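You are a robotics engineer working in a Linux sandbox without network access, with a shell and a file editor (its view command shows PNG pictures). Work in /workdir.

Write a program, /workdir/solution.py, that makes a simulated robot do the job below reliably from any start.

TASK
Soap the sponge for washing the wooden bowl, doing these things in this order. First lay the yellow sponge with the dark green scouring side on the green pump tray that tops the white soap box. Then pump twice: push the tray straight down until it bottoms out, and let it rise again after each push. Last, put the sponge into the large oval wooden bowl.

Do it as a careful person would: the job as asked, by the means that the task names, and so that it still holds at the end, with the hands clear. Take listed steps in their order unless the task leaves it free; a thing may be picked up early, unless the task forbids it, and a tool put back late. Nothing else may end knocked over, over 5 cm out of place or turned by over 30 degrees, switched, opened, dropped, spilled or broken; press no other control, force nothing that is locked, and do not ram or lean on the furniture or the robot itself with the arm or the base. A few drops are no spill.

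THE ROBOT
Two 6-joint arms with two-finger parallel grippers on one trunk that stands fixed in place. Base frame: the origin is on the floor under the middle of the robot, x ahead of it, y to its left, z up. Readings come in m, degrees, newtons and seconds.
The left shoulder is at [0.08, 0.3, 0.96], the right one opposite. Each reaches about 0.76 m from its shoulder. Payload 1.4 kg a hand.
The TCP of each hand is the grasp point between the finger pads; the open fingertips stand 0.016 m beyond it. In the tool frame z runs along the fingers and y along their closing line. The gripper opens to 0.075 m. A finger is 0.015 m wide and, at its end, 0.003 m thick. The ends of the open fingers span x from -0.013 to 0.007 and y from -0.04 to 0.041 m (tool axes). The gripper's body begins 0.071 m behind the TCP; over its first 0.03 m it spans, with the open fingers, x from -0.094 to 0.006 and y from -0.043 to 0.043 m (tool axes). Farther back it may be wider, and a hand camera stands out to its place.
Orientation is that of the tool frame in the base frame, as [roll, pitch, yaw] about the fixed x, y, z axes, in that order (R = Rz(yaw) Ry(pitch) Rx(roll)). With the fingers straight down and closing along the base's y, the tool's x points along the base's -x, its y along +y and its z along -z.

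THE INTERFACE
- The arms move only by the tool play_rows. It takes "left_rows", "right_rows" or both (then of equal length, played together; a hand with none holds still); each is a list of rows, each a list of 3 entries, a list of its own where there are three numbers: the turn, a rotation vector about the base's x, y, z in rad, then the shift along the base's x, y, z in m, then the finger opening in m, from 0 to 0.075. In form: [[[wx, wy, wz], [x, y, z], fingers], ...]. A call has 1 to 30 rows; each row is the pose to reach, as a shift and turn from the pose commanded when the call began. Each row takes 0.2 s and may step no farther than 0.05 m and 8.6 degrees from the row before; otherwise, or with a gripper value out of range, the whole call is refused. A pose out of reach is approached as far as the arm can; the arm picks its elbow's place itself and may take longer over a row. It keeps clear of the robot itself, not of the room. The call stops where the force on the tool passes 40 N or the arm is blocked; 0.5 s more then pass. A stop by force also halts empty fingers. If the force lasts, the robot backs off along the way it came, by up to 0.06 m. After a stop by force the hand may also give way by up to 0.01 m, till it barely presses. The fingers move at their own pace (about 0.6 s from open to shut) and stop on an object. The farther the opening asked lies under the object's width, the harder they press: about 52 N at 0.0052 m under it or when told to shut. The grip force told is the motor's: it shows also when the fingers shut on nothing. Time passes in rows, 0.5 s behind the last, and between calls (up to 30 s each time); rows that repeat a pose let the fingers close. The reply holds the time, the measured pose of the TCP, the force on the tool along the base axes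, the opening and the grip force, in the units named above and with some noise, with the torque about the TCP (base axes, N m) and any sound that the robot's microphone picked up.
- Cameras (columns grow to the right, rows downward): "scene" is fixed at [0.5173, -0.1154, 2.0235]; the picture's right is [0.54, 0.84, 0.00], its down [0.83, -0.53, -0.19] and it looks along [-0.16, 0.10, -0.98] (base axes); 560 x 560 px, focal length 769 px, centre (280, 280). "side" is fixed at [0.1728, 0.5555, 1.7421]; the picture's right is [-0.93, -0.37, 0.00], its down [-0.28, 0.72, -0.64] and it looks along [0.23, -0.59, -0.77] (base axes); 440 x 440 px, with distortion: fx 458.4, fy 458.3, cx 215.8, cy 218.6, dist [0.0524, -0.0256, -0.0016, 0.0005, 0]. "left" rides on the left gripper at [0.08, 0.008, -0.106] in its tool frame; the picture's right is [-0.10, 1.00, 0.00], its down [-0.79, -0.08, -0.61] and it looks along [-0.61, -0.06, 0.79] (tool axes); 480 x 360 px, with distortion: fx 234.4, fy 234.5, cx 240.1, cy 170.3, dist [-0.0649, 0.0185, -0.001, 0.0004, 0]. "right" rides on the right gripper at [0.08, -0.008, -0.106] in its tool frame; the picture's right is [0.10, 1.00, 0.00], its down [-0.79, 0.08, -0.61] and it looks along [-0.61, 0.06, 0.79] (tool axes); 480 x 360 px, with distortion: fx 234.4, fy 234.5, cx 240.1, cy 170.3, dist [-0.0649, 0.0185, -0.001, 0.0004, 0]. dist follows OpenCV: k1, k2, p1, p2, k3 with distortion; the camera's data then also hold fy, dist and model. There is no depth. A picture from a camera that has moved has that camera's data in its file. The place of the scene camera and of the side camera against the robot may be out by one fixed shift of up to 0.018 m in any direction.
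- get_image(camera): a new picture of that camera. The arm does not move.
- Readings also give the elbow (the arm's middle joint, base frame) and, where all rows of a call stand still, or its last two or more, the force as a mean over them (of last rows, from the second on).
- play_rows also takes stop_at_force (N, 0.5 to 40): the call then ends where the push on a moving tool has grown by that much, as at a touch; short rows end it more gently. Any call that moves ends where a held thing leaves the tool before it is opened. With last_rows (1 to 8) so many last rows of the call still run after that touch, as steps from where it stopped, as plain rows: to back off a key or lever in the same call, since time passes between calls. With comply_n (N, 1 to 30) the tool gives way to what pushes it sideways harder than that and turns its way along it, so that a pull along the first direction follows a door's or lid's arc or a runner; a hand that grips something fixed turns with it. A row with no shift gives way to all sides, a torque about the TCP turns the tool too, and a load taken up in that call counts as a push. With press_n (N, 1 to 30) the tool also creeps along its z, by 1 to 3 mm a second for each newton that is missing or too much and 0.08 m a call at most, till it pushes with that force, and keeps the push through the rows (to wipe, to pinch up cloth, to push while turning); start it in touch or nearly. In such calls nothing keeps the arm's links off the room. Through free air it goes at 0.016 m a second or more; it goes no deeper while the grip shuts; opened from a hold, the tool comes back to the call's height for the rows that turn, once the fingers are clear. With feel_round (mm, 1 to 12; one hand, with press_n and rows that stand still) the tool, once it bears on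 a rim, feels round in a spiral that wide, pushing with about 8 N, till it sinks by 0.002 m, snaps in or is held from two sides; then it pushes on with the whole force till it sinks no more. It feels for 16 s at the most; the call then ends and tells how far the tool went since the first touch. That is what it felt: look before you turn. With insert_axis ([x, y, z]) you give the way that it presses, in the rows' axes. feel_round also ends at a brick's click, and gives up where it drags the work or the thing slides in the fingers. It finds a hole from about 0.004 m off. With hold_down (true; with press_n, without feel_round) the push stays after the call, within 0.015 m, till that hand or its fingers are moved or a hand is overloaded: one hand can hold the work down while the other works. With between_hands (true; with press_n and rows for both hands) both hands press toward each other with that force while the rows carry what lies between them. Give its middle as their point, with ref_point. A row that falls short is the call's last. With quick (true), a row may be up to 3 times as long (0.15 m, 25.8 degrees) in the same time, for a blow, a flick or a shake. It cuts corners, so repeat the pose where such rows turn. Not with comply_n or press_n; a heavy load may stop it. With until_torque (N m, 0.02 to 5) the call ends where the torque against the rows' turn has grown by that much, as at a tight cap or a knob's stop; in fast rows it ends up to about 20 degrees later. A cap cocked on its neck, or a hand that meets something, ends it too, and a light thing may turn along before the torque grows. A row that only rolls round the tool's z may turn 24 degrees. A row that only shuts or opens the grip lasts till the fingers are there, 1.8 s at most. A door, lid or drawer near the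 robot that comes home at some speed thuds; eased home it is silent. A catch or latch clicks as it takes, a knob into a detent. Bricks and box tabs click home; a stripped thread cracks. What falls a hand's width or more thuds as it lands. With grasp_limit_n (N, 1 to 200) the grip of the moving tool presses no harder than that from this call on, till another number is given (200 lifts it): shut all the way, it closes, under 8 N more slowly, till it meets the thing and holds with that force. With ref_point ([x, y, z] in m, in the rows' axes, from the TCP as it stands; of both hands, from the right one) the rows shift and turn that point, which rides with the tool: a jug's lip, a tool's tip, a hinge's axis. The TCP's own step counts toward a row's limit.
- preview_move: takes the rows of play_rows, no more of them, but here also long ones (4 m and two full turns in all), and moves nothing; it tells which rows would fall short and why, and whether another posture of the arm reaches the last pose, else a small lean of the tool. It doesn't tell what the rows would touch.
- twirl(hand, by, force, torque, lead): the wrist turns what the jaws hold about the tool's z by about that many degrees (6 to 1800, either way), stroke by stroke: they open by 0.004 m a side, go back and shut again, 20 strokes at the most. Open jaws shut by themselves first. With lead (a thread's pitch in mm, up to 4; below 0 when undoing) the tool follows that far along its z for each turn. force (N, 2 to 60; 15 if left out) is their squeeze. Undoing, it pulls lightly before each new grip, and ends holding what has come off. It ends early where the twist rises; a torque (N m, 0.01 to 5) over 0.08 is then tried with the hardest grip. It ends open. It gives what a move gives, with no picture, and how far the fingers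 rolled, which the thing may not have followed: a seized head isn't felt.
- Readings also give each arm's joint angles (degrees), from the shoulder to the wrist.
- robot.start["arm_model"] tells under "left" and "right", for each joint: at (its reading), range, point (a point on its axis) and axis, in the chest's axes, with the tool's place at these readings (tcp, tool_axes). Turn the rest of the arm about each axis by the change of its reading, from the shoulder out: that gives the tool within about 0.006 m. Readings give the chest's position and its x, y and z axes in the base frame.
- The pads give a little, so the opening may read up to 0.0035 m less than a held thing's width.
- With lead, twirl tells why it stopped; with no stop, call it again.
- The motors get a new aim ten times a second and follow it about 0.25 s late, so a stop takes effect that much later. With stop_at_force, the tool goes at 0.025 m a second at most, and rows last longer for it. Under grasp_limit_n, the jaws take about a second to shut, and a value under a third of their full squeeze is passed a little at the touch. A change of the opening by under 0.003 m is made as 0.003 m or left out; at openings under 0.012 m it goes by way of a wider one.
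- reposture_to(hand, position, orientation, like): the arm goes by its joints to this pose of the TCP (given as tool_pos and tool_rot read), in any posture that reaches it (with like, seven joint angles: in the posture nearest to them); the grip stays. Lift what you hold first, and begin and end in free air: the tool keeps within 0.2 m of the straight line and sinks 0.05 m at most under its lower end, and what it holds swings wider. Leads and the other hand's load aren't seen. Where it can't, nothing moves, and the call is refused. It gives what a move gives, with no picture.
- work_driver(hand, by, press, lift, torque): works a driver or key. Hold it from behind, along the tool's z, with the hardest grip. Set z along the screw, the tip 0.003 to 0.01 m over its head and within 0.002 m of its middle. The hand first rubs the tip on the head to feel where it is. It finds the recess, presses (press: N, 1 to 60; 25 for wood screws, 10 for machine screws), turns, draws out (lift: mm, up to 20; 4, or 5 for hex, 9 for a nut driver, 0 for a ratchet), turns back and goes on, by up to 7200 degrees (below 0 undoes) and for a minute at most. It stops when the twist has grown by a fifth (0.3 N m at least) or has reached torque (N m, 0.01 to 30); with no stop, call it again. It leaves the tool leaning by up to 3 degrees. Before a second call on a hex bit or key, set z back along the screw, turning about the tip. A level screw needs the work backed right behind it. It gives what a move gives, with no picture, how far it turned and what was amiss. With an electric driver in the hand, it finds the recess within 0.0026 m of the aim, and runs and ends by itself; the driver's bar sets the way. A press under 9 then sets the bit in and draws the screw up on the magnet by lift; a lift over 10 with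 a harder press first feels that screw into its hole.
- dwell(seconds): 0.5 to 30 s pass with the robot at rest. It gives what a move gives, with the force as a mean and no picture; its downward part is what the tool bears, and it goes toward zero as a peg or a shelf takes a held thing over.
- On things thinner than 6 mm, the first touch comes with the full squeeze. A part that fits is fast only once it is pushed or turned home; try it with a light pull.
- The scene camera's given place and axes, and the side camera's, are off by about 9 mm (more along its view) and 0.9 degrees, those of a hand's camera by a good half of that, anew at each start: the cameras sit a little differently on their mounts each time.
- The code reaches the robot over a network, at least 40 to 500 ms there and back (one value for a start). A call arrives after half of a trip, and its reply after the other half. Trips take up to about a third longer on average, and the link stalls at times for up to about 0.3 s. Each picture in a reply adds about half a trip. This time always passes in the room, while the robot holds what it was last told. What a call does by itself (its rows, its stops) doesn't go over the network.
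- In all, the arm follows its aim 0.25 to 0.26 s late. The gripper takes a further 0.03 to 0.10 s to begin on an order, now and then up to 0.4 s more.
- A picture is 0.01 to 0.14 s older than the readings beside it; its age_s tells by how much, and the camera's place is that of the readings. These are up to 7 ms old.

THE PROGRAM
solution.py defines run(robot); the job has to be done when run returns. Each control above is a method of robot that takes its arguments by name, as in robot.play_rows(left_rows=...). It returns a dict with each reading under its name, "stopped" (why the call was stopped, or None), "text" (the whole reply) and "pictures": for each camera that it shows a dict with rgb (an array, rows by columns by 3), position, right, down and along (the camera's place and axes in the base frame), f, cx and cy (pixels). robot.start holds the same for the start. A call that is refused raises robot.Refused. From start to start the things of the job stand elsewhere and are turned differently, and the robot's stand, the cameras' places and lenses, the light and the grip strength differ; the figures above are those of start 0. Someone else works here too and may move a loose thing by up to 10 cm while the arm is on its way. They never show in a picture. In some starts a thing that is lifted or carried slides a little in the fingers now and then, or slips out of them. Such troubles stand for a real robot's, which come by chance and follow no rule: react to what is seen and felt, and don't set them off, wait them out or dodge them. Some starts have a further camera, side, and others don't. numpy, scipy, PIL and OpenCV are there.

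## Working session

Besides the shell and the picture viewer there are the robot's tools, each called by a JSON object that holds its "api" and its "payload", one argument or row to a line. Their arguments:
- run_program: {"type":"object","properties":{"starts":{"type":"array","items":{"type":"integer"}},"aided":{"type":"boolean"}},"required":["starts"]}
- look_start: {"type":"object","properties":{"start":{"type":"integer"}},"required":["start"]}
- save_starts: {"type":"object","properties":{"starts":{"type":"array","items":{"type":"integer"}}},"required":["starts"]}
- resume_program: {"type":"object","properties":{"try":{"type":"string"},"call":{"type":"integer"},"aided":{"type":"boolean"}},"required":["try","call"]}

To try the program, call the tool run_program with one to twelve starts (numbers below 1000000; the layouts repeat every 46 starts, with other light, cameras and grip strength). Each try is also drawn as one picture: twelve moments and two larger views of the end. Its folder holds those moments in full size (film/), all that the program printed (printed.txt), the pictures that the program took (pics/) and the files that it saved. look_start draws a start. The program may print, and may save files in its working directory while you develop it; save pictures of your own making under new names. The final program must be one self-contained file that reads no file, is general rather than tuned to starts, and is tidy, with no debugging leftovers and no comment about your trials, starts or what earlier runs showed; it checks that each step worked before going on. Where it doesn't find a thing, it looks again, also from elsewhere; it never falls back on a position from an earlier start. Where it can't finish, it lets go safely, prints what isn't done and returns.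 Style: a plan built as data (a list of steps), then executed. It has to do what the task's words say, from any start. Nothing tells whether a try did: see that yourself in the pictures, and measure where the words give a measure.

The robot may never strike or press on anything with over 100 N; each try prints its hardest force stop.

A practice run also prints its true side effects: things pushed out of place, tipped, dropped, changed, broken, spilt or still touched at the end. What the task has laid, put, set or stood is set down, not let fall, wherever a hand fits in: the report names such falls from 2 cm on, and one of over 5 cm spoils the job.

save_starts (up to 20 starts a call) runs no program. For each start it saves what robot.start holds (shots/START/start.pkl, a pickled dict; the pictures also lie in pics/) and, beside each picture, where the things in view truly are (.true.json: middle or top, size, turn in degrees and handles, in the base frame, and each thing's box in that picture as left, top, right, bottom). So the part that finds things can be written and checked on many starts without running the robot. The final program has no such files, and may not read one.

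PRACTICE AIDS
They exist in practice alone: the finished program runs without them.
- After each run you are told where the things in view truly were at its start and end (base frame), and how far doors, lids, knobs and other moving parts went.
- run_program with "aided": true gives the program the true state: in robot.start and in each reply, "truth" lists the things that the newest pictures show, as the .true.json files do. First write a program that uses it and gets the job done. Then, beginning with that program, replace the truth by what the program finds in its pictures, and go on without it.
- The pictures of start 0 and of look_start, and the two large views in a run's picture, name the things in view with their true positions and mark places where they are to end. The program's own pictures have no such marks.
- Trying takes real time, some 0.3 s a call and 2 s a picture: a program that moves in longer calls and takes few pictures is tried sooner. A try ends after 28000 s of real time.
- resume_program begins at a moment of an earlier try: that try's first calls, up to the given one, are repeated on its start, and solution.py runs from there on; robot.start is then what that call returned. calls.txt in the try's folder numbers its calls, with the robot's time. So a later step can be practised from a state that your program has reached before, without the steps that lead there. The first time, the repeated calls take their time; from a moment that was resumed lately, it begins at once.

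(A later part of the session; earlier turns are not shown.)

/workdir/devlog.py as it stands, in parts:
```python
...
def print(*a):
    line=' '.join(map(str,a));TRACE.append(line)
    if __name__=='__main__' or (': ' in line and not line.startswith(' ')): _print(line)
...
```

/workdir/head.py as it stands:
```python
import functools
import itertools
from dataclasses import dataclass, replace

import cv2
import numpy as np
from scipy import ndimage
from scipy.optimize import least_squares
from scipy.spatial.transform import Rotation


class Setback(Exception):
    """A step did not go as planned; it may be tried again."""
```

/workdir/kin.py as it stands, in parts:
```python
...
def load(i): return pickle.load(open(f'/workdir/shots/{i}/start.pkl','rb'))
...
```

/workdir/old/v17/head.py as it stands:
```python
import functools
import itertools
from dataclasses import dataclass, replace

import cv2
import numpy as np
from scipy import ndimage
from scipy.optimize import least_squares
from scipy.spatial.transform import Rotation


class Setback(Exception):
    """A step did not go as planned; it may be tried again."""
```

View /workdir/view/a.png

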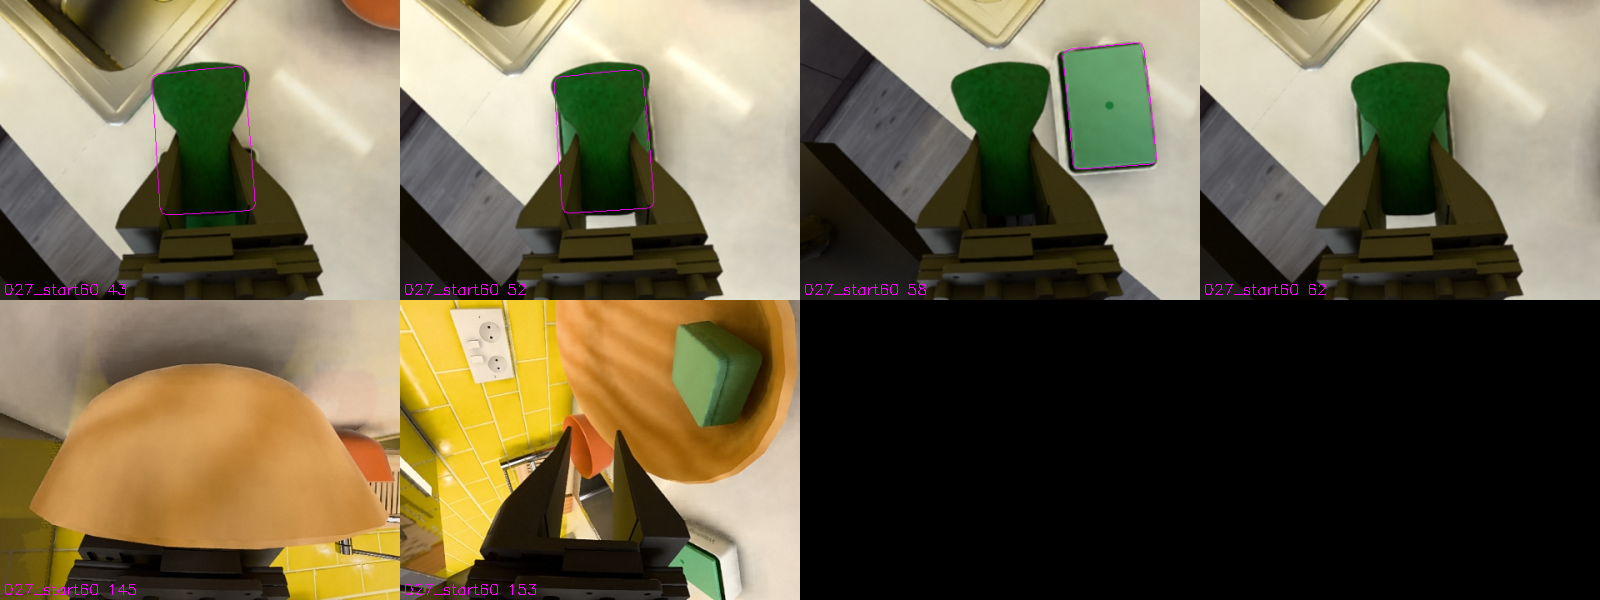

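```bash
cd /workdir && cat > bowlrep.py <<'E'
import glob,pickle,sys,re,numpy as np
np.set_printoptions(precision=0,suppress=True)
for d in sorted(sum([glob.glob(f'runs/{p}') for p in sys.argv[1:]],[])):
    try: L=pickle.load(open(d+'/log.pkl','rb'));tr=open(d+'/trace.txt').read().split('\n')
    except Exception: continue
    def th(i,n):
        while True:
            t=[t for t in L[i][2].get('truth',[]) if t['name']==n]
            if t: return t[0]
            i-=1
    ks=[k for k,l in enumerate(tr) if l.startswith('bowl [')]
    if not ks or 'truth' not in L[0][2]: continue
    k=ks[-1];rel=[l for l in tr[k:] if ' release ' in l]
    if not rel: continue
    i=int(rel[0].split()[0]);v=int([l for l in tr[:k] if ' vantage ' in l][-1].split()[0]);e=len(L)-1
    B='wooden dough bowl';b0,b1,b2=th(v,B),th(i,B),th(e,B);s1,s2=th(i,'sponge'),th(e,'sponge')
    mv=lambda a,b:'%2.0fmm %3.0f°'%(1000*np.linalg.norm(np.subtract(a['centre'],b['centre'])),(b['yaw']-a['yaw']+180)%360-180)
    m=re.match(r'bowl \[(.*?)\] drop (\S+) (\[.*?\]) .* (\[.*?\])$',tr[k])
    print(d[5:],rel[0].split()[2],'cost',m[1],'pred',m[2],'drop %.0f'%(1000*(s1['centre'][2]-s2['centre'][2])),'endz %.0f top %.0f'%(1000*s2['centre'][2]-910,1000*s2['top_z']-910),'| bowl in',mv(b0,b1),'out',mv(b1,b2),m[3],m[4])
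E
python3 bowlrep.py '017_*' '018_*' '022_*' '027_*'
```

```text
017_start33 r cost 7.8 pred 17 drop 0 endz 59 top 107 | bowl in  0mm   0° out  0mm   0° [10. 53. 43. 20. -2. -2.] [0.984 0.011 0.179]
017_start40 r cost 13.7 pred 22 drop 0 endz 59 top 107 | bowl in  0mm   0° out  0mm   0° [11. 63. 29. 18.  6.  4.] [-0.984  0.002  0.18 ]
017_start42 r cost 1.3 pred 3 drop 3 endz 40 top 69 | bowl in  0mm   0° out  0mm   0° [16. 47. 44. 52.  2.  3.] [-0.307 -0.031  0.951]
017_start43 r cost 0.6 pred 6 drop 2 endz 40 top 69 | bowl in  0mm   0° out  0mm   0° [  2.  26.  74.  58.  -7. -23.] [-0.491 -0.041  0.87 ]
017_start45 r cost 7.6 pred 17 drop 2 endz 59 top 107 | bowl in  0mm   0° out  0mm   0° [ 0. 51. 44. 26. -3. -0.] [0.991 0.002 0.13 ]
018_start35 r cost 3. pred 3 drop 7 endz 43 top 73 | bowl in  0mm   0° out  4mm   2° [  0.  51.  39.  47. -14. -22.] [-0.182 -0.059  0.981]
018_start47 r cost 11.5 pred 18 drop 20 endz 37 top 62 | bowl in  0mm   0° out  0mm   0° [13. 58. 30. 43.  5. -2.] [-0.185 -0.09   0.979]
018_start48 r cost 10.6 pred 21 drop 0 endz 59 top 107 | bowl in  0mm   0° out  0mm   0° [10. 44. 59. 14.  6.  7.] [ 0.999 -0.005 -0.044]
018_start49 r cost 1.3 pred 3 drop 1 endz 52 top 92 | bowl in  0mm   0° out  1mm   1° [  3.  37.  61.  56. -10. -26.] [-0.556 -0.065  0.829]
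018_start50 r cost 1.2 pred 6 drop 1 endz 35 top 59 | bowl in  0mm   0° out  0mm   0° [ 9. 50. 44. 45. -6. -2.] [ 0.199 -0.018  0.98 ]
018_start51 r cost 8.8 pred 17 drop 1 endz 60 top 107 | bowl in  0mm   0° out  0mm   0° [ 7. 54. 42. 22. -9. -1.] [-0.998  0.018 -0.061]
018_start52 r cost 9.4 pred 17 drop 0 endz 60 top 108 | bowl in  0mm   0° out  0mm   0° [10. 57. 37. 23.  8.  6.] [-0.995 -0.009 -0.095]
018_start53 r cost 8.9 pred 17 drop 1 endz 59 top 107 | bowl in  0mm   0° out  0mm   0° [11. 56. 36. 28.  0.  4.] [ 0.983  0.014 -0.185]
018_start54 r cost 12.1 pred 17 drop 22 endz 36 top 61 | bowl in  0mm   0° out  5mm   3° [ 8. 56. 35. 38. -4. 28.] [-0.059  0.371  0.927]
018_start55 r cost 0.6 pred 6 drop 3 endz 35 top 58 | bowl in  0mm   0° out  0mm   0° [ 9. 52. 43. 44. 12. 12.] [-0.013  0.002  1.   ]
018_start56 r cost 8. pred 17 drop 2 endz 59 top 107 | bowl in  0mm   0° out  0mm   0° [ 5. 50. 47. 26.  1.  1.] [-0.985 -0.003  0.174]
022_start43 r cost 0.6 pred 6 drop 5 endz 37 top 62 | bowl in  0mm   0° out  0mm   0° [  1.  28.  72.  56.  -8. -30.] [-0.44  -0.036  0.897]
022_start58 r cost 13.5 pred 22 drop 3 endz 60 top 107 | bowl in  0mm   0° out  1mm  -1° [ 8. 62. 31. 17.  4. -3.] [0.988 0.004 0.152]
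022_start59 r cost 5.1 pred 9 drop 10 endz 40 top 68 | bowl in  0mm   0° out  0mm   0° [ 5. 53. 35. 51. -5. -1.] [-0.012  0.015  1.   ]
022_start61 r cost 9.4 pred 18 drop 1 endz 59 top 107 | bowl in  0mm   0° out  0mm   0° [ -1.  55.  41.  19. -21. -10.] [-0.994  0.029  0.109]
022_start62 r cost 10.2 pred 18 drop 0 endz 59 top 107 | bowl in  0mm   0° out  0mm   0° [ 8. 58. 35. 25. -1. -1.] [-0.996  0.031 -0.086]
022_start63 r cost 1.8 pred 2 drop 0 endz 47 top 81 | bowl in  0mm   0° out  6mm   4° [ -3.  46.  48.  50. -13. -24.] [0.244 0.072 0.967]
022_start65 r cost 3.8 pred 6 drop 10 endz 35 top 59 | bowl in  0mm   0° out  0mm   0° [ 5. 54. 36. 50. 12. 26.] [-0.318  0.168  0.933]
022_start66 r cost 1. pred 1 drop 0 endz 40 top 68 | bowl in  0mm   0° out  0mm   0° [15. 29. 74. 45. 11. 28.] [ 0.485 -0.018  0.874]
022_start67 r cost 8.8 pred 17 drop 1 endz 59 top 107 | bowl in  0mm   0° out  0mm   0° [-2. 55. 39. 24. -6. -2.] [-0.999 -0.005 -0.045]
027_start57 r cost 10. pred 19 drop 1 endz 59 top 107 | bowl in  0mm   0° out  0mm   0° [15. 49. 45. 32. 16. 15.] [ 0.997 -0.015  0.076]
027_start60 r cost 4.2 pred 7 drop -1 endz 52 top 92 | bowl in  0mm   0° out 15mm  15° [13. 51. 42. 49.  5.  7.] [-0.169 -0.018  0.985]
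027_start64 r cost 11.8 pred 21 drop 34 endz 28 top 44 | bowl in  0mm   0° out  0mm   0° [13. 54. 38. 35. -6. -6.] [-0.989  0.058  0.133]
027_start67 r cost 8.4 pred 17 drop 0 endz 59 top 107 | bowl in  0mm   0° out  0mm   0° [-0. 55. 39. 25.  2.  3.] [-0.981 -0.018 -0.195]
027_start68 r cost 18.7 pred 31 drop 2 endz 59 top 107 | bowl in  2mm  -1° out  0mm   0° [ 0. 64. 29. 12. -0. -2.] [-0.977  0.032 -0.212]
027_start69 r cost 5.4 pred 9 drop -1 endz 43 top 73 | bowl in  0mm   0° out  2mm  -1° [ 4. 58. 34. 41.  0. -8.] [-0.157 -0.117  0.981]
027_start70 r cost 0.3 pred 6 drop 2 endz 33 top 55 | bowl in  0mm   0° out  0mm   0° [ 7. 48. 47. 47. -1.  0.] [ 0.155 -0.024  0.988]
027_start71 r cost 0.5 pred 6 drop 7 endz 39 top 65 | bowl in  0mm   0° out  0mm   0° [12. 41. 56. 58. 14. 20.] [-0.53   0.016  0.848]
027_start72 r cost 9.8 pred 17 drop 2 endz 59 top 107 | bowl in  0mm   0° out  0mm   0° [ 5. 56. 39. 21.  0.  4.] [-0.998  0.003  0.065]
027_start73 r cost 16. pred 27 drop 6 endz 59 top 107 | bowl in  0mm   0° out  0mm   0° [ 9. 62. 30. 18.  4.  4.] [-0.999 -0.023 -0.022]
027_start74 r cost 0.8 pred 2 drop 4 endz 40 top 69 | bowl in  0mm   0° out  0mm   0° [  0.  42.  52.  52. -12. -24.] [-0.369 -0.017  0.929]
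027_start75 r cost 9.3 pred 18 drop 3 endz 59 top 107 | bowl in  0mm   0° out  0mm   0° [  9.  51.  48.  17. -12.  -3.] [-0.973 -0.025  0.229]
```

```bash
cd /workdir; ls; cat build.sh; wc -l head.py k_*.py devlog.py solution.py
```

```text
an1.py
bowlfit.py
bowlrep.py
bowltab.py
build.sh
chroma.py
closetest.py
cols.py
devlog.py
dottest.py
dump.py
ed.py
fartest.py
glancetest.py
head.py
hooktest.py
k_aided.py
k_eyes.py
k_job.py
k_kin.py
k_move.py
k_plan.py
k_see.py
k_view.py
k_world.py
kin.py
lay.py
lib0.py
mont.py
moves.py
old
padcol.py
pics
pics.py
plan2.py
plantest.py
rect.py
replay.py
retreat.py
runs
seeshow.py
seetest.py
shape.py
shots
show.py
solution.py
start0
stats.py
study.py
study2.py
study3.py
summ.py
survrep.py
survtest.py
t.py
tail.py
tile.py
tipfit.py
tipref.pkl
tips.py
tiptest.py
tt.py
vanttest.py
view
#!/bin/bash
# build.sh dev|final
P="head.py k_kin.py k_world.py k_view.py k_see.py k_eyes.py k_plan.py k_move.py k_job.py"
if [ "$1" = final ]; then cat $P | grep -v '#DBG' > solution.py; else cat $P devlog.py > solution.py; fi
python -c "import ast;ast.parse(open('solution.py').read())" && wc -l solution.py
    13 head.py
    34 k_aided.py
   171 k_eyes.py
   366 k_job.py
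    70 k_kin.py
   162 k_move.py
   219 k_plan.py
   246 k_see.py
   148 k_view.py
   180 k_world.py
    65 devlog.py
  1640 solution.py
  3314 total
```

```bash
cd /workdir; cat head.py k_kin.py k_world.py k_view.py
```

```text
import functools
import itertools
from dataclasses import dataclass, replace

import cv2
import numpy as np
from scipy import ndimage
from scipy.optimize import least_squares
from scipy.spatial.transform import Rotation


class Setback(Exception):
    """A step did not go as planned; it may be tried again."""


# ---------------------------------------------------------------- the arms
HANDS = ("left", "right")
SIDE = {"left": 1.0, "right": -1.0}
UP = np.array([0.0, 0.0, 1.0])
UPPER_ARM, FOREARM, WRIST_LINK = 0.264, 0.2522, 0.074
FOREARM_BEND = np.radians(13.76)
WRIST_IN_TOOL = np.array([-0.044, 0.0, -0.1663])
JOINT_LOW = np.radians([-100.0, -88.0, 16.0, -88.0, -88.0, -118.0])
JOINT_HIGH = np.radians([100.0, 118.0, 175.0, 88.0, 88.0, 118.0])
LEAST_ELBOW = np.radians(27)  # straighter than this, the arm moves erratically and misreads forces


def arm_base(hand):
    return np.array([0.06, 0.3 * SIDE[hand], 0.96])


def turn(axis, angle):
    """Rotation matrices about a base axis (0, 1 or 2), for any array of angles."""
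    angle = np.asarray(angle, float)
    i, j = (axis + 1) % 3, (axis + 2) % 3
    m = np.zeros(angle.shape + (3, 3))
    m[..., axis, axis] = 1.0
    m[..., i, i] = m[..., j, j] = np.cos(angle)
    m[..., j, i] = np.sin(angle)
    m[..., i, j] = -np.sin(angle)
    return m


def apply(rot, vec):
    return np.einsum("...ij,...j->...i", rot, vec)


def tool_axes(heading, tilt, roll=0.0, spin=0.0):
    """Fingers down, leaning by tilt towards heading, rolled about that heading, spun about themselves."""
    return turn(2, heading) @ turn(0, roll) @ turn(1, np.pi - np.asarray(tilt)) @ turn(2, spin)


def forward(hand, q):
    """TCP, tool axes and the points shoulder, elbow, joint 4, wrist, joint 5 motor for joint angles q."""
    q = np.asarray(q, float)
    swing = turn(2, q[..., 0])
    shoulder = arm_base(hand) + 0.02 * swing[..., 0]
    elbow = shoulder + UPPER_ARM * (swing @ turn(1, q[..., 1]))[..., 2]
    joint4 = elbow + FOREARM * (swing @ turn(1, q[..., 1] + q[..., 2] - FOREARM_BEND))[..., 2]
    link = swing @ turn(1, q[..., 1] + q[..., 2] + q[..., 3])
    wrist = joint4 + WRIST_LINK * link[..., 2]
    rot = link @ turn(0, q[..., 4]) @ turn(2, q[..., 5])
    points = np.stack([shoulder, elbow, joint4, wrist, wrist - 0.06 * link[..., 0]], -2)
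    return wrist - apply(rot, WRIST_IN_TOOL), rot, points


def inverse(hand, pos, rot):
    """Joint angles for tool poses, and their least distance from a joint's end (negative: out of reach)."""
    wrist = pos + apply(rot, WRIST_IN_TOOL) - arm_base(hand)
    swing = np.arctan2(wrist[..., 1], wrist[..., 0])
    local = turn(2, -swing) @ rot
    pitch = np.arctan2(local[..., 0, 2], local[..., 2, 2]) % (2 * np.pi)
    side = -np.arcsin(np.clip(local[..., 1, 2], -1, 1))
    spin = np.arctan2(local[..., 1, 0], local[..., 1, 1])
    out = np.hypot(wrist[..., 0], wrist[..., 1]) - 0.02 - WRIST_LINK * np.sin(pitch)
    high = wrist[..., 2] - WRIST_LINK * np.cos(pitch)
    cosine = (out ** 2 + high ** 2 - UPPER_ARM ** 2 - FOREARM ** 2) / (2 * UPPER_ARM * FOREARM)
    bend = np.arccos(np.clip(cosine, -1, 1))
    lift = np.arctan2(out, high) - np.arctan2(FOREARM * np.sin(bend), UPPER_ARM + FOREARM * np.cos(bend))
    elbow = bend + FOREARM_BEND
    q = np.stack([swing, lift, elbow, pitch - lift - elbow, side, spin], -1)
    slack = np.minimum(q - JOINT_LOW, JOINT_HIGH - q).min(-1)
    return q, slack - np.maximum(cosine - 1, 0)


# ---------------------------------------------------------------- the things and the room
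WORKTOP = 0.91
SPONGE = np.array([0.09, 0.06, 0.032])
BOX = np.array([0.13, 0.09, 0.048])
TRAY = np.array([0.116, 0.076, 0.008])
BOWL = np.array([0.34, 0.233, 0.104])
BOWL_OUTSIDE = ([0.40, 0.52, 0.70, 0.82, 0.877, 0.935, 1.0], [0.0, 0.008, 0.02, 0.035, 0.055, 0.08, 0.104])
BOWL_INSIDE = ([0.0, 0.40, 0.52, 0.67, 0.77, 0.83, 0.89, 0.95], [0.010, 0.011, 0.016, 0.028, 0.042, 0.06, 0.082, 0.104])
FINGER_END = ((0.016, (-0.0075, 0.003), 0.0025), (-0.016, (-0.04, 0.0015), 0.0093))
OPEN, TOUCH, PINCH, SHUT = 0.075, 0.046, 0.032, 0.0
SAG = 0.01
RANDOM = np.random.default_rng(0)


@dataclass
class Pose:
    pos: np.ndarray
    rot: np.ndarray

    @property
    def yaw(self):
        return float(np.arctan2(self.rot[1, 0], self.rot[0, 0]))

    def __matmul__(self, other):
        return Pose(self.pos + apply(self.rot, other.pos), self.rot @ other.rot)

    def __getitem__(self, index):
        return Pose(self.pos[index], self.rot[index])

    def inverted(self):
        back = np.swapaxes(self.rot, -1, -2)
        return Pose(-apply(back, self.pos), back)

    def shifted(self, shift):
        return Pose(self.pos + shift, self.rot)

    def carry(self, points):
        """Points given in this frame, in the outer frame."""
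        return self.pos[..., None, :] + points @ np.swapaxes(self.rot, -1, -2)

    def local(self, points):
        return (points - self.pos) @ self.rot


def grid(*axes):
    return [a.ravel() for a in np.meshgrid(*axes, indexing="ij")]


def level_unit(vec):
    return vec * [1, 1, 0] / np.hypot(vec[0], vec[1])


def heading_of(vec):
    return np.arctan2(vec[..., 1], vec[..., 0])


def angle_between(rot_a, rot_b):
    return np.arccos(np.clip((np.sum(rot_a * rot_b, (-1, -2)) - 1) / 2, -1, 1))


def corner_distance(*overs):
    """Distance from the region in which all of these coordinates are negative."""
    over = np.stack(overs, -1)
    return np.linalg.norm(np.maximum(over, 0), axis=-1) + np.minimum(over.max(-1), 0)


def box_distance(points, half):
    return corner_distance(*np.moveaxis(np.abs(points) - half, -1, 0))


def afloat(sponge, box, margin=0.0):
    """Whether a sponge with this pose would lie at the tray's height but beside the box, which cannot be."""
    place = box.local(sponge.pos)
    return place[2] > BOX[2] and box_distance(place[:2], BOX[:2] / 2) > margin


def bowl_reach(points):
    """0 in the bowl's middle, 1 at its rim."""
    return np.hypot(points[..., 0] / BOWL[0], points[..., 1] / BOWL[1]) * 2


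@functools.cache
def bowl_field(cell=0.0025):
    cells = np.moveaxis(np.indices((104, 84, 80)), 0, -1) * cell
    reach = bowl_reach(cells)
    solid = (reach <= 1) & (cells[..., 2] <= np.interp(reach, *BOWL_INSIDE))
    field = np.where(solid, 0.5 - ndimage.distance_transform_edt(solid), ndimage.distance_transform_edt(~solid) - 0.5)
    return field * cell, cell


def bowl_distance(points):
    field, cell = bowl_field()
    folded = np.concatenate([np.abs(points[..., :2]), points[..., 2:]], -1)
    return ndimage.map_coordinates(field, np.moveaxis(folded, -1, 0) / cell, order=1, mode="nearest")


def hand_balls(gap):
    """Balls (x, y, z, radius) round the hand and its camera; the radii allow for the wrist's play."""
    finger = [(-0.002, 0.002, 0.011, 0.005), (-0.003, 0.003, 0.0, 0.009), (-0.006, 0.005, -0.016, 0.013),
              (-0.009, 0.008, -0.034, 0.018), (-0.013, 0.010, -0.055, 0.024)]
    balls = [(x, side * (gap / 2 + y), z, r) for x, y, z, r in finger for side in (-1, 1)]
    balls += [(x, y, -0.088, r) for x, r in ((-0.012, 0.027), (-0.045, 0.03), (-0.078, 0.03)) for y in (-0.03, 0.03)]
    balls += [(-0.044, 0, -0.125, 0.045), (0.012, 0, -0.122, 0.018), (0.036, 0, -0.119, 0.018),
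              (0.06, 0, -0.116, 0.019), (0.085, 0, -0.113, 0.032)]
    return np.array(balls)


def sponge_balls():
    x, y = grid([-0.031, 0.0, 0.031], [-0.016, 0.016])
    return np.column_stack([x, y, 0 * x, np.full(len(x), SPONGE[2] / 2)])


def arm_balls(tool, links, gap, held=None):
    """Centres and radii of balls round the whole arm, with the sponge if held gives its pose in the tool."""
    balls = hand_balls(gap)
    if held is not None:
        sponge = sponge_balls()
        balls = np.vstack([balls, np.column_stack([held.carry(sponge[:, :3]), sponge[:, 3]])])
    share = np.array([[0.5, 0.5, 0, 0, 0], [0, 1, 0, 0, 0], [0, 0.67, 0.33, 0, 0], [0, 0.33, 0.67, 0, 0],
                      [0, 0, 1, 0, 0], [0, 0, 0, 1, 0], [0, 0, 0, 0, 1]])
    centres = np.concatenate([tool.carry(balls[:, :3]), share @ links], -2)
    return centres, np.concatenate([balls[:, 3], [0.04, 0.05, 0.04, 0.04, 0.05, 0.045, 0.045]])


class Room:
    """What the cameras have shown. Box and bowl are posed at their foot, the sponge at its middle.
    front and left bound the part of the worktop that is known to bear things."""

    def __init__(self):
        self.sponge = self.box = self.bowl = None
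        self.front, self.left = np.inf, -np.inf
        self.misread = {hand: Pose(SAG * UP, np.eye(3)) for hand in HANDS}

    def as_read(self, hand, tool):
        """What the motors read when the hand truly has this pose."""
        return Pose(tool.pos + self.misread[hand].pos, self.misread[hand].rot @ tool.rot)

    def as_true(self, hand, tool):
        return Pose(tool.pos - self.misread[hand].pos, self.misread[hand].rot.T @ tool.rot)

    def joints_for(self, hand, tool):
        tool = self.as_read(hand, tool)
        return inverse(hand, tool.pos, tool.rot)

    def sponge_on_tray(self):
        place = self.box.local(self.sponge.pos) - (BOX[2] + SPONGE[2] / 2) * UP
        return np.all(np.abs(place) < [0.03, 0.022, 0.01])

    def room_at(self, places):
        """Distance of places on the worktop from the box and the bowl."""
        return np.minimum(box_distance(self.box.local(places), BOX * [0.5, 0.5, 1]), bowl_distance(self.bowl.local(places + 0.08 * UP)))

    def is_free(self, places, radius):
        """Whether these places lie on known worktop, with so much room round them."""
        x, y = places[:, 0], places[:, 1]
        return (x >= self.front) & (y <= self.left) & (y > self.right_end() + 0.1) & (self.room_at(places) > radius)

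    def right_end(self):
        """Tall furniture may stand beside the worktop: only as far as the bowl lies is the room known to be free."""
        if self.bowl is None:
            return -0.3
        return min(-0.3, self.bowl.pos[1] - np.hypot(*(self.bowl.rot[1, :2] * BOWL[:2] / 2)))

    def clearance(self, hand, q, gap, held=None, with_sponge=False):
        """Centres of the arm's balls and their distance from the worktop, the things, the furniture and the other arm."""
        pos, rot, links = forward(hand, q)
        centres, radii = arm_balls(self.as_true(hand, Pose(pos, rot)), links, gap, held)
        x, y, z = np.moveaxis(centres, -1, 0)
        gaps = [z - WORKTOP, corner_distance(0.25 - x, y - self.right_end()), corner_distance(0.5 - x, 1.39 - z),
                corner_distance(x - 0.24, y * SIDE[hand] + 0.22)]
        if self.box is not None:
            gaps.append(box_distance(self.box.local(centres), BOX * [0.5, 0.5, 1]))
        if self.bowl is not None:
            gaps.append(bowl_distance(self.bowl.local(centres)))
            gaps.append(corner_distance(0.7 - x, self.bowl.pos[1] + 0.13 - y, z - WORKTOP - BOWL[2]))
        if with_sponge and self.sponge is not None:
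            gaps.append(box_distance(self.sponge.local(centres), SPONGE / 2))
        return centres, np.min(gaps, 0) - radii


# ---------------------------------------------------------------- pictures
def spin_of(vec):
    return Rotation.from_rotvec(vec).as_matrix()


def hull_order(pixels):
    return cv2.convexHull(pixels.astype(np.float32), returnPoints=False)[:, 0]


def outside_by(corners, pixels):
    """Signed distance of pixels from the convex hull of the corners."""
    ring = corners[hull_order(corners)]
    edges = np.roll(ring, -1, 0) - ring
    normals = edges[:, ::-1] * [1, -1] / np.maximum(np.linalg.norm(edges, axis=1, keepdims=True), 1e-9)
    return (pixels @ normals.T - np.sum(ring * normals, 1)).max(1)


def camera_pose(picture):
    u, _, vt = np.linalg.svd(np.array([picture["right"], picture["down"], picture["along"]], float))
    return Pose(np.array(picture["position"], float), (u @ vt).T)


class View:
    """A picture with its camera. Pixels are 'flat' once the lens distortion is taken out."""

    def __init__(self, picture, camera, tool=None):
        self.pos, self.axes = camera.pos, camera.rot.T
        self.focal = np.array([picture["f"], picture.get("fy", picture["f"])], float)
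        self.centre = np.array([picture["cx"], picture["cy"]], float)
        self.dist = np.array(picture.get("dist", np.zeros(5)), float)
        self.rgb = cv2.GaussianBlur(np.asarray(picture["rgb"], np.float32) / 255, (0, 0), 0.8)
        self.hue, self.sat, self.val = np.moveaxis(cv2.cvtColor(self.rgb, cv2.COLOR_RGB2HSV), -1, 0)
        self.white = max(np.percentile(self.val, 92), 0.5)
        self.hidden = np.zeros(self.val.shape, bool)
        self.carried = np.zeros(self.val.shape, bool)
        self.tool = tool
        self.pivot = self.pos if tool is None else tool.pos
        self.doubt = np.repeat([0.007, 0.011] if tool is None else [0.007, 0.05], 3)

    def skew(self, error):
        """What a pose error of the camera, in units of its doubt, does to the world that it sees."""
        shift, rot = error[:3] * self.doubt[:3], spin_of(error[3:] * self.doubt[3:])
        return Pose(self.pivot - rot @ self.pivot + shift, rot)

    def depth(self, points):
        return (points - self.pos) @ self.axes[2]

    def project_flat(self, points):
        local = (points - self.pos) @ self.axes.T
        return local[..., :2] / np.maximum(local[..., 2:], 0.02) * self.focal + self.centre

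    def project(self, points):
        x, y = np.moveaxis(np.clip((self.project_flat(points) - self.centre) / self.focal, -1.6, 1.6), -1, 0)
        k1, k2, p1, p2, k3 = self.dist
        r2 = x * x + y * y
        gain = 1 + r2 * (k1 + r2 * (k2 + r2 * k3))
        bent = [x * gain + 2 * p1 * x * y + p2 * (r2 + 2 * x * x), y * gain + p1 * (r2 + 2 * y * y) + 2 * p2 * x * y]
        return np.stack(bent, -1) * self.focal + self.centre

    def flatten(self, pixels):
        matrix = np.array([[self.focal[0], 0, self.centre[0]], [0, self.focal[1], self.centre[1]], [0, 0, 1]])
        pixels = np.asarray(pixels, float).reshape(-1, 1, 2)
        return cv2.undistortPoints(pixels, matrix, self.dist, P=matrix).reshape(-1, 2)

    def on_level(self, pixels, height, near=None):
        """Where the rays through these pixels meet a level plane; rays that only graze it end beside the point near."""
        xy = (self.flatten(pixels) - self.centre) / self.focal
        rays = np.column_stack([xy, np.ones(len(xy))]) @ self.axes
        rays /= np.linalg.norm(rays, axis=1, keepdims=True)
        fall, pull = np.minimum(rays[:, 2], -0.05), 0.0 if near is None else 0.03
        beside = 0.0 if near is None else rays @ (near - self.pos)
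        return self.pos + rays * (((height - self.pos[2]) * fall + pull * beside) / (fall ** 2 + pull))[:, None]

    def ahead(self):
        """For each pixel, how far ahead of the robot it lies at the height of the bowl's rim."""
        rows, columns = np.indices(self.val.shape).reshape(2, -1)
        return self.on_level(np.column_stack([columns, rows]), WORKTOP + BOWL[2])[:, 0].reshape(self.val.shape)

    def mint(self):
        """How much each pixel looks like the soaped sponge, which is a paler and lighter green than the tray."""
        red, green = self.rgb[..., 0], self.rgb[..., 1]
        greenness = np.interp(self.hue, [65, 90, 155, 180], [0, 1, 1, 0]) * np.interp(self.sat, [0.08, 0.18], [0, 1])
        return (greenness * np.interp(red / (green + 1e-3), [0.35, 0.75], [0, 1]) * np.sqrt(red / self.white)).astype(np.float32)

    def sample(self, image, pixels):
        pixels = np.asarray(pixels, np.float32)
        return cv2.remap(image, pixels[..., 0], pixels[..., 1], cv2.INTER_LINEAR, borderMode=cv2.BORDER_REPLICATE)

    def rim(self, points, count=100):
        """Points spread evenly along the outline that a convex body shows, and their outward normals in the picture."""
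        ring = points[hull_order(self.project_flat(points))]
        ring = np.vstack([ring, ring[:1]])
        run = np.append(0, np.cumsum(np.linalg.norm(np.diff(self.project_flat(ring), axis=0), axis=1)))
        rim = np.column_stack([np.interp(np.arange(count) * run[-1] / count, run, axis) for axis in ring.T])
        along = np.roll(self.project(rim), -1, 0) - np.roll(self.project(rim), 1, 0)
        return rim, along[:, ::-1] * [1, -1] / np.maximum(np.linalg.norm(along, axis=1, keepdims=True), 1e-9)

    def silhouette(self, points):
        mask = np.zeros(self.val.shape, np.uint8)
        cv2.fillPoly(mask, [np.round(self.project(self.rim(points)[0]) * 8).astype(np.int32)], 1, shift=3)
        return mask > 0

    def covered_by(self, centres, radii):
        mask = np.zeros(self.val.shape, np.uint8)
        for pixel, radius, depth in zip(self.project(centres), radii, self.depth(centres)):
            if depth > 1.2 * radius:
                cv2.circle(mask, np.round(pixel).astype(int).tolist(), int(self.focal[0] * radius / depth), 1, -1)
        return mask > 0

    def outline(self, blob, hidden, most=120):
        """Flat pixels on a convex blob's edge, without dents, the picture's border and what borders on hidden pixels."""
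        contours = cv2.findContours(blob.astype(np.uint8), cv2.RETR_EXTERNAL, cv2.CHAIN_APPROX_NONE)[0]
        contour = np.vstack([c[:, 0] for c in contours]).astype(float)
        along = np.roll(contour, -4, 0) - np.roll(contour, 4, 0)
        normal = along[:, ::-1] * [-1, 1] / np.maximum(np.linalg.norm(along, axis=1, keepdims=True), 1e-9)
        steps = np.arange(-2.5, 3.1, 0.5)
        colours = self.sample(self.rgb, contour[:, None] + normal[:, None] * steps[:, None])
        slope = np.linalg.norm(np.diff(colours, axis=1), axis=2) ** 3 + 1e-12
        edge = contour + normal * (slope @ (steps[:-1] + 0.25) / slope.sum(1))[:, None]
        keep = np.all((contour > 2) & (contour < np.array(blob.shape[::-1]) - 3), 1)
        keep &= outside_by(contour, contour) > -2.5
        keep &= self.sample(hidden.astype(np.float32), (contour + 4 * normal)[None])[0] < 0.5
        edge = edge[keep]
        return self.flatten(edge[:: max(1, len(edge) // most)]) if len(edge) else edge

    def coloured(self, hue_from, hue_to, sat, val):
        return (self.hue > hue_from) & (self.hue < hue_to) & (self.sat > sat) & (self.val > val * self.white)


MOUNT_SHIFTS = np.column_stack(grid(*[np.arange(-0.015, 0.0151, 0.00125)] * 3))


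def fingertip_fit(view):
    """How well each shift of a hand camera on its mount lays the open fingertips on edges in its picture."""
    light = np.sqrt(view.val)
    score = np.zeros(len(MOUNT_SHIFTS))
    for side in (-1, 1):
        ends = [(x, side * (OPEN / 2 + 0.0005 + y), z) for z, xs, thick in FINGER_END for x in xs for y in (0, thick)]
        rim, normal = view.rim(view.tool.carry(np.array(ends)), 60)
        tip = view.tool.local(rim)[:, 2] > -0.012
        pixels = view.project(rim[tip] - (MOUNT_SHIFTS @ view.tool.rot.T)[:, None])
        step = view.sample(light, pixels + 1.5 * normal[tip]) - view.sample(light, pixels - 1.5 * normal[tip])
        score += np.clip(step, -0.05, 0.3).mean(1)
    return score
```

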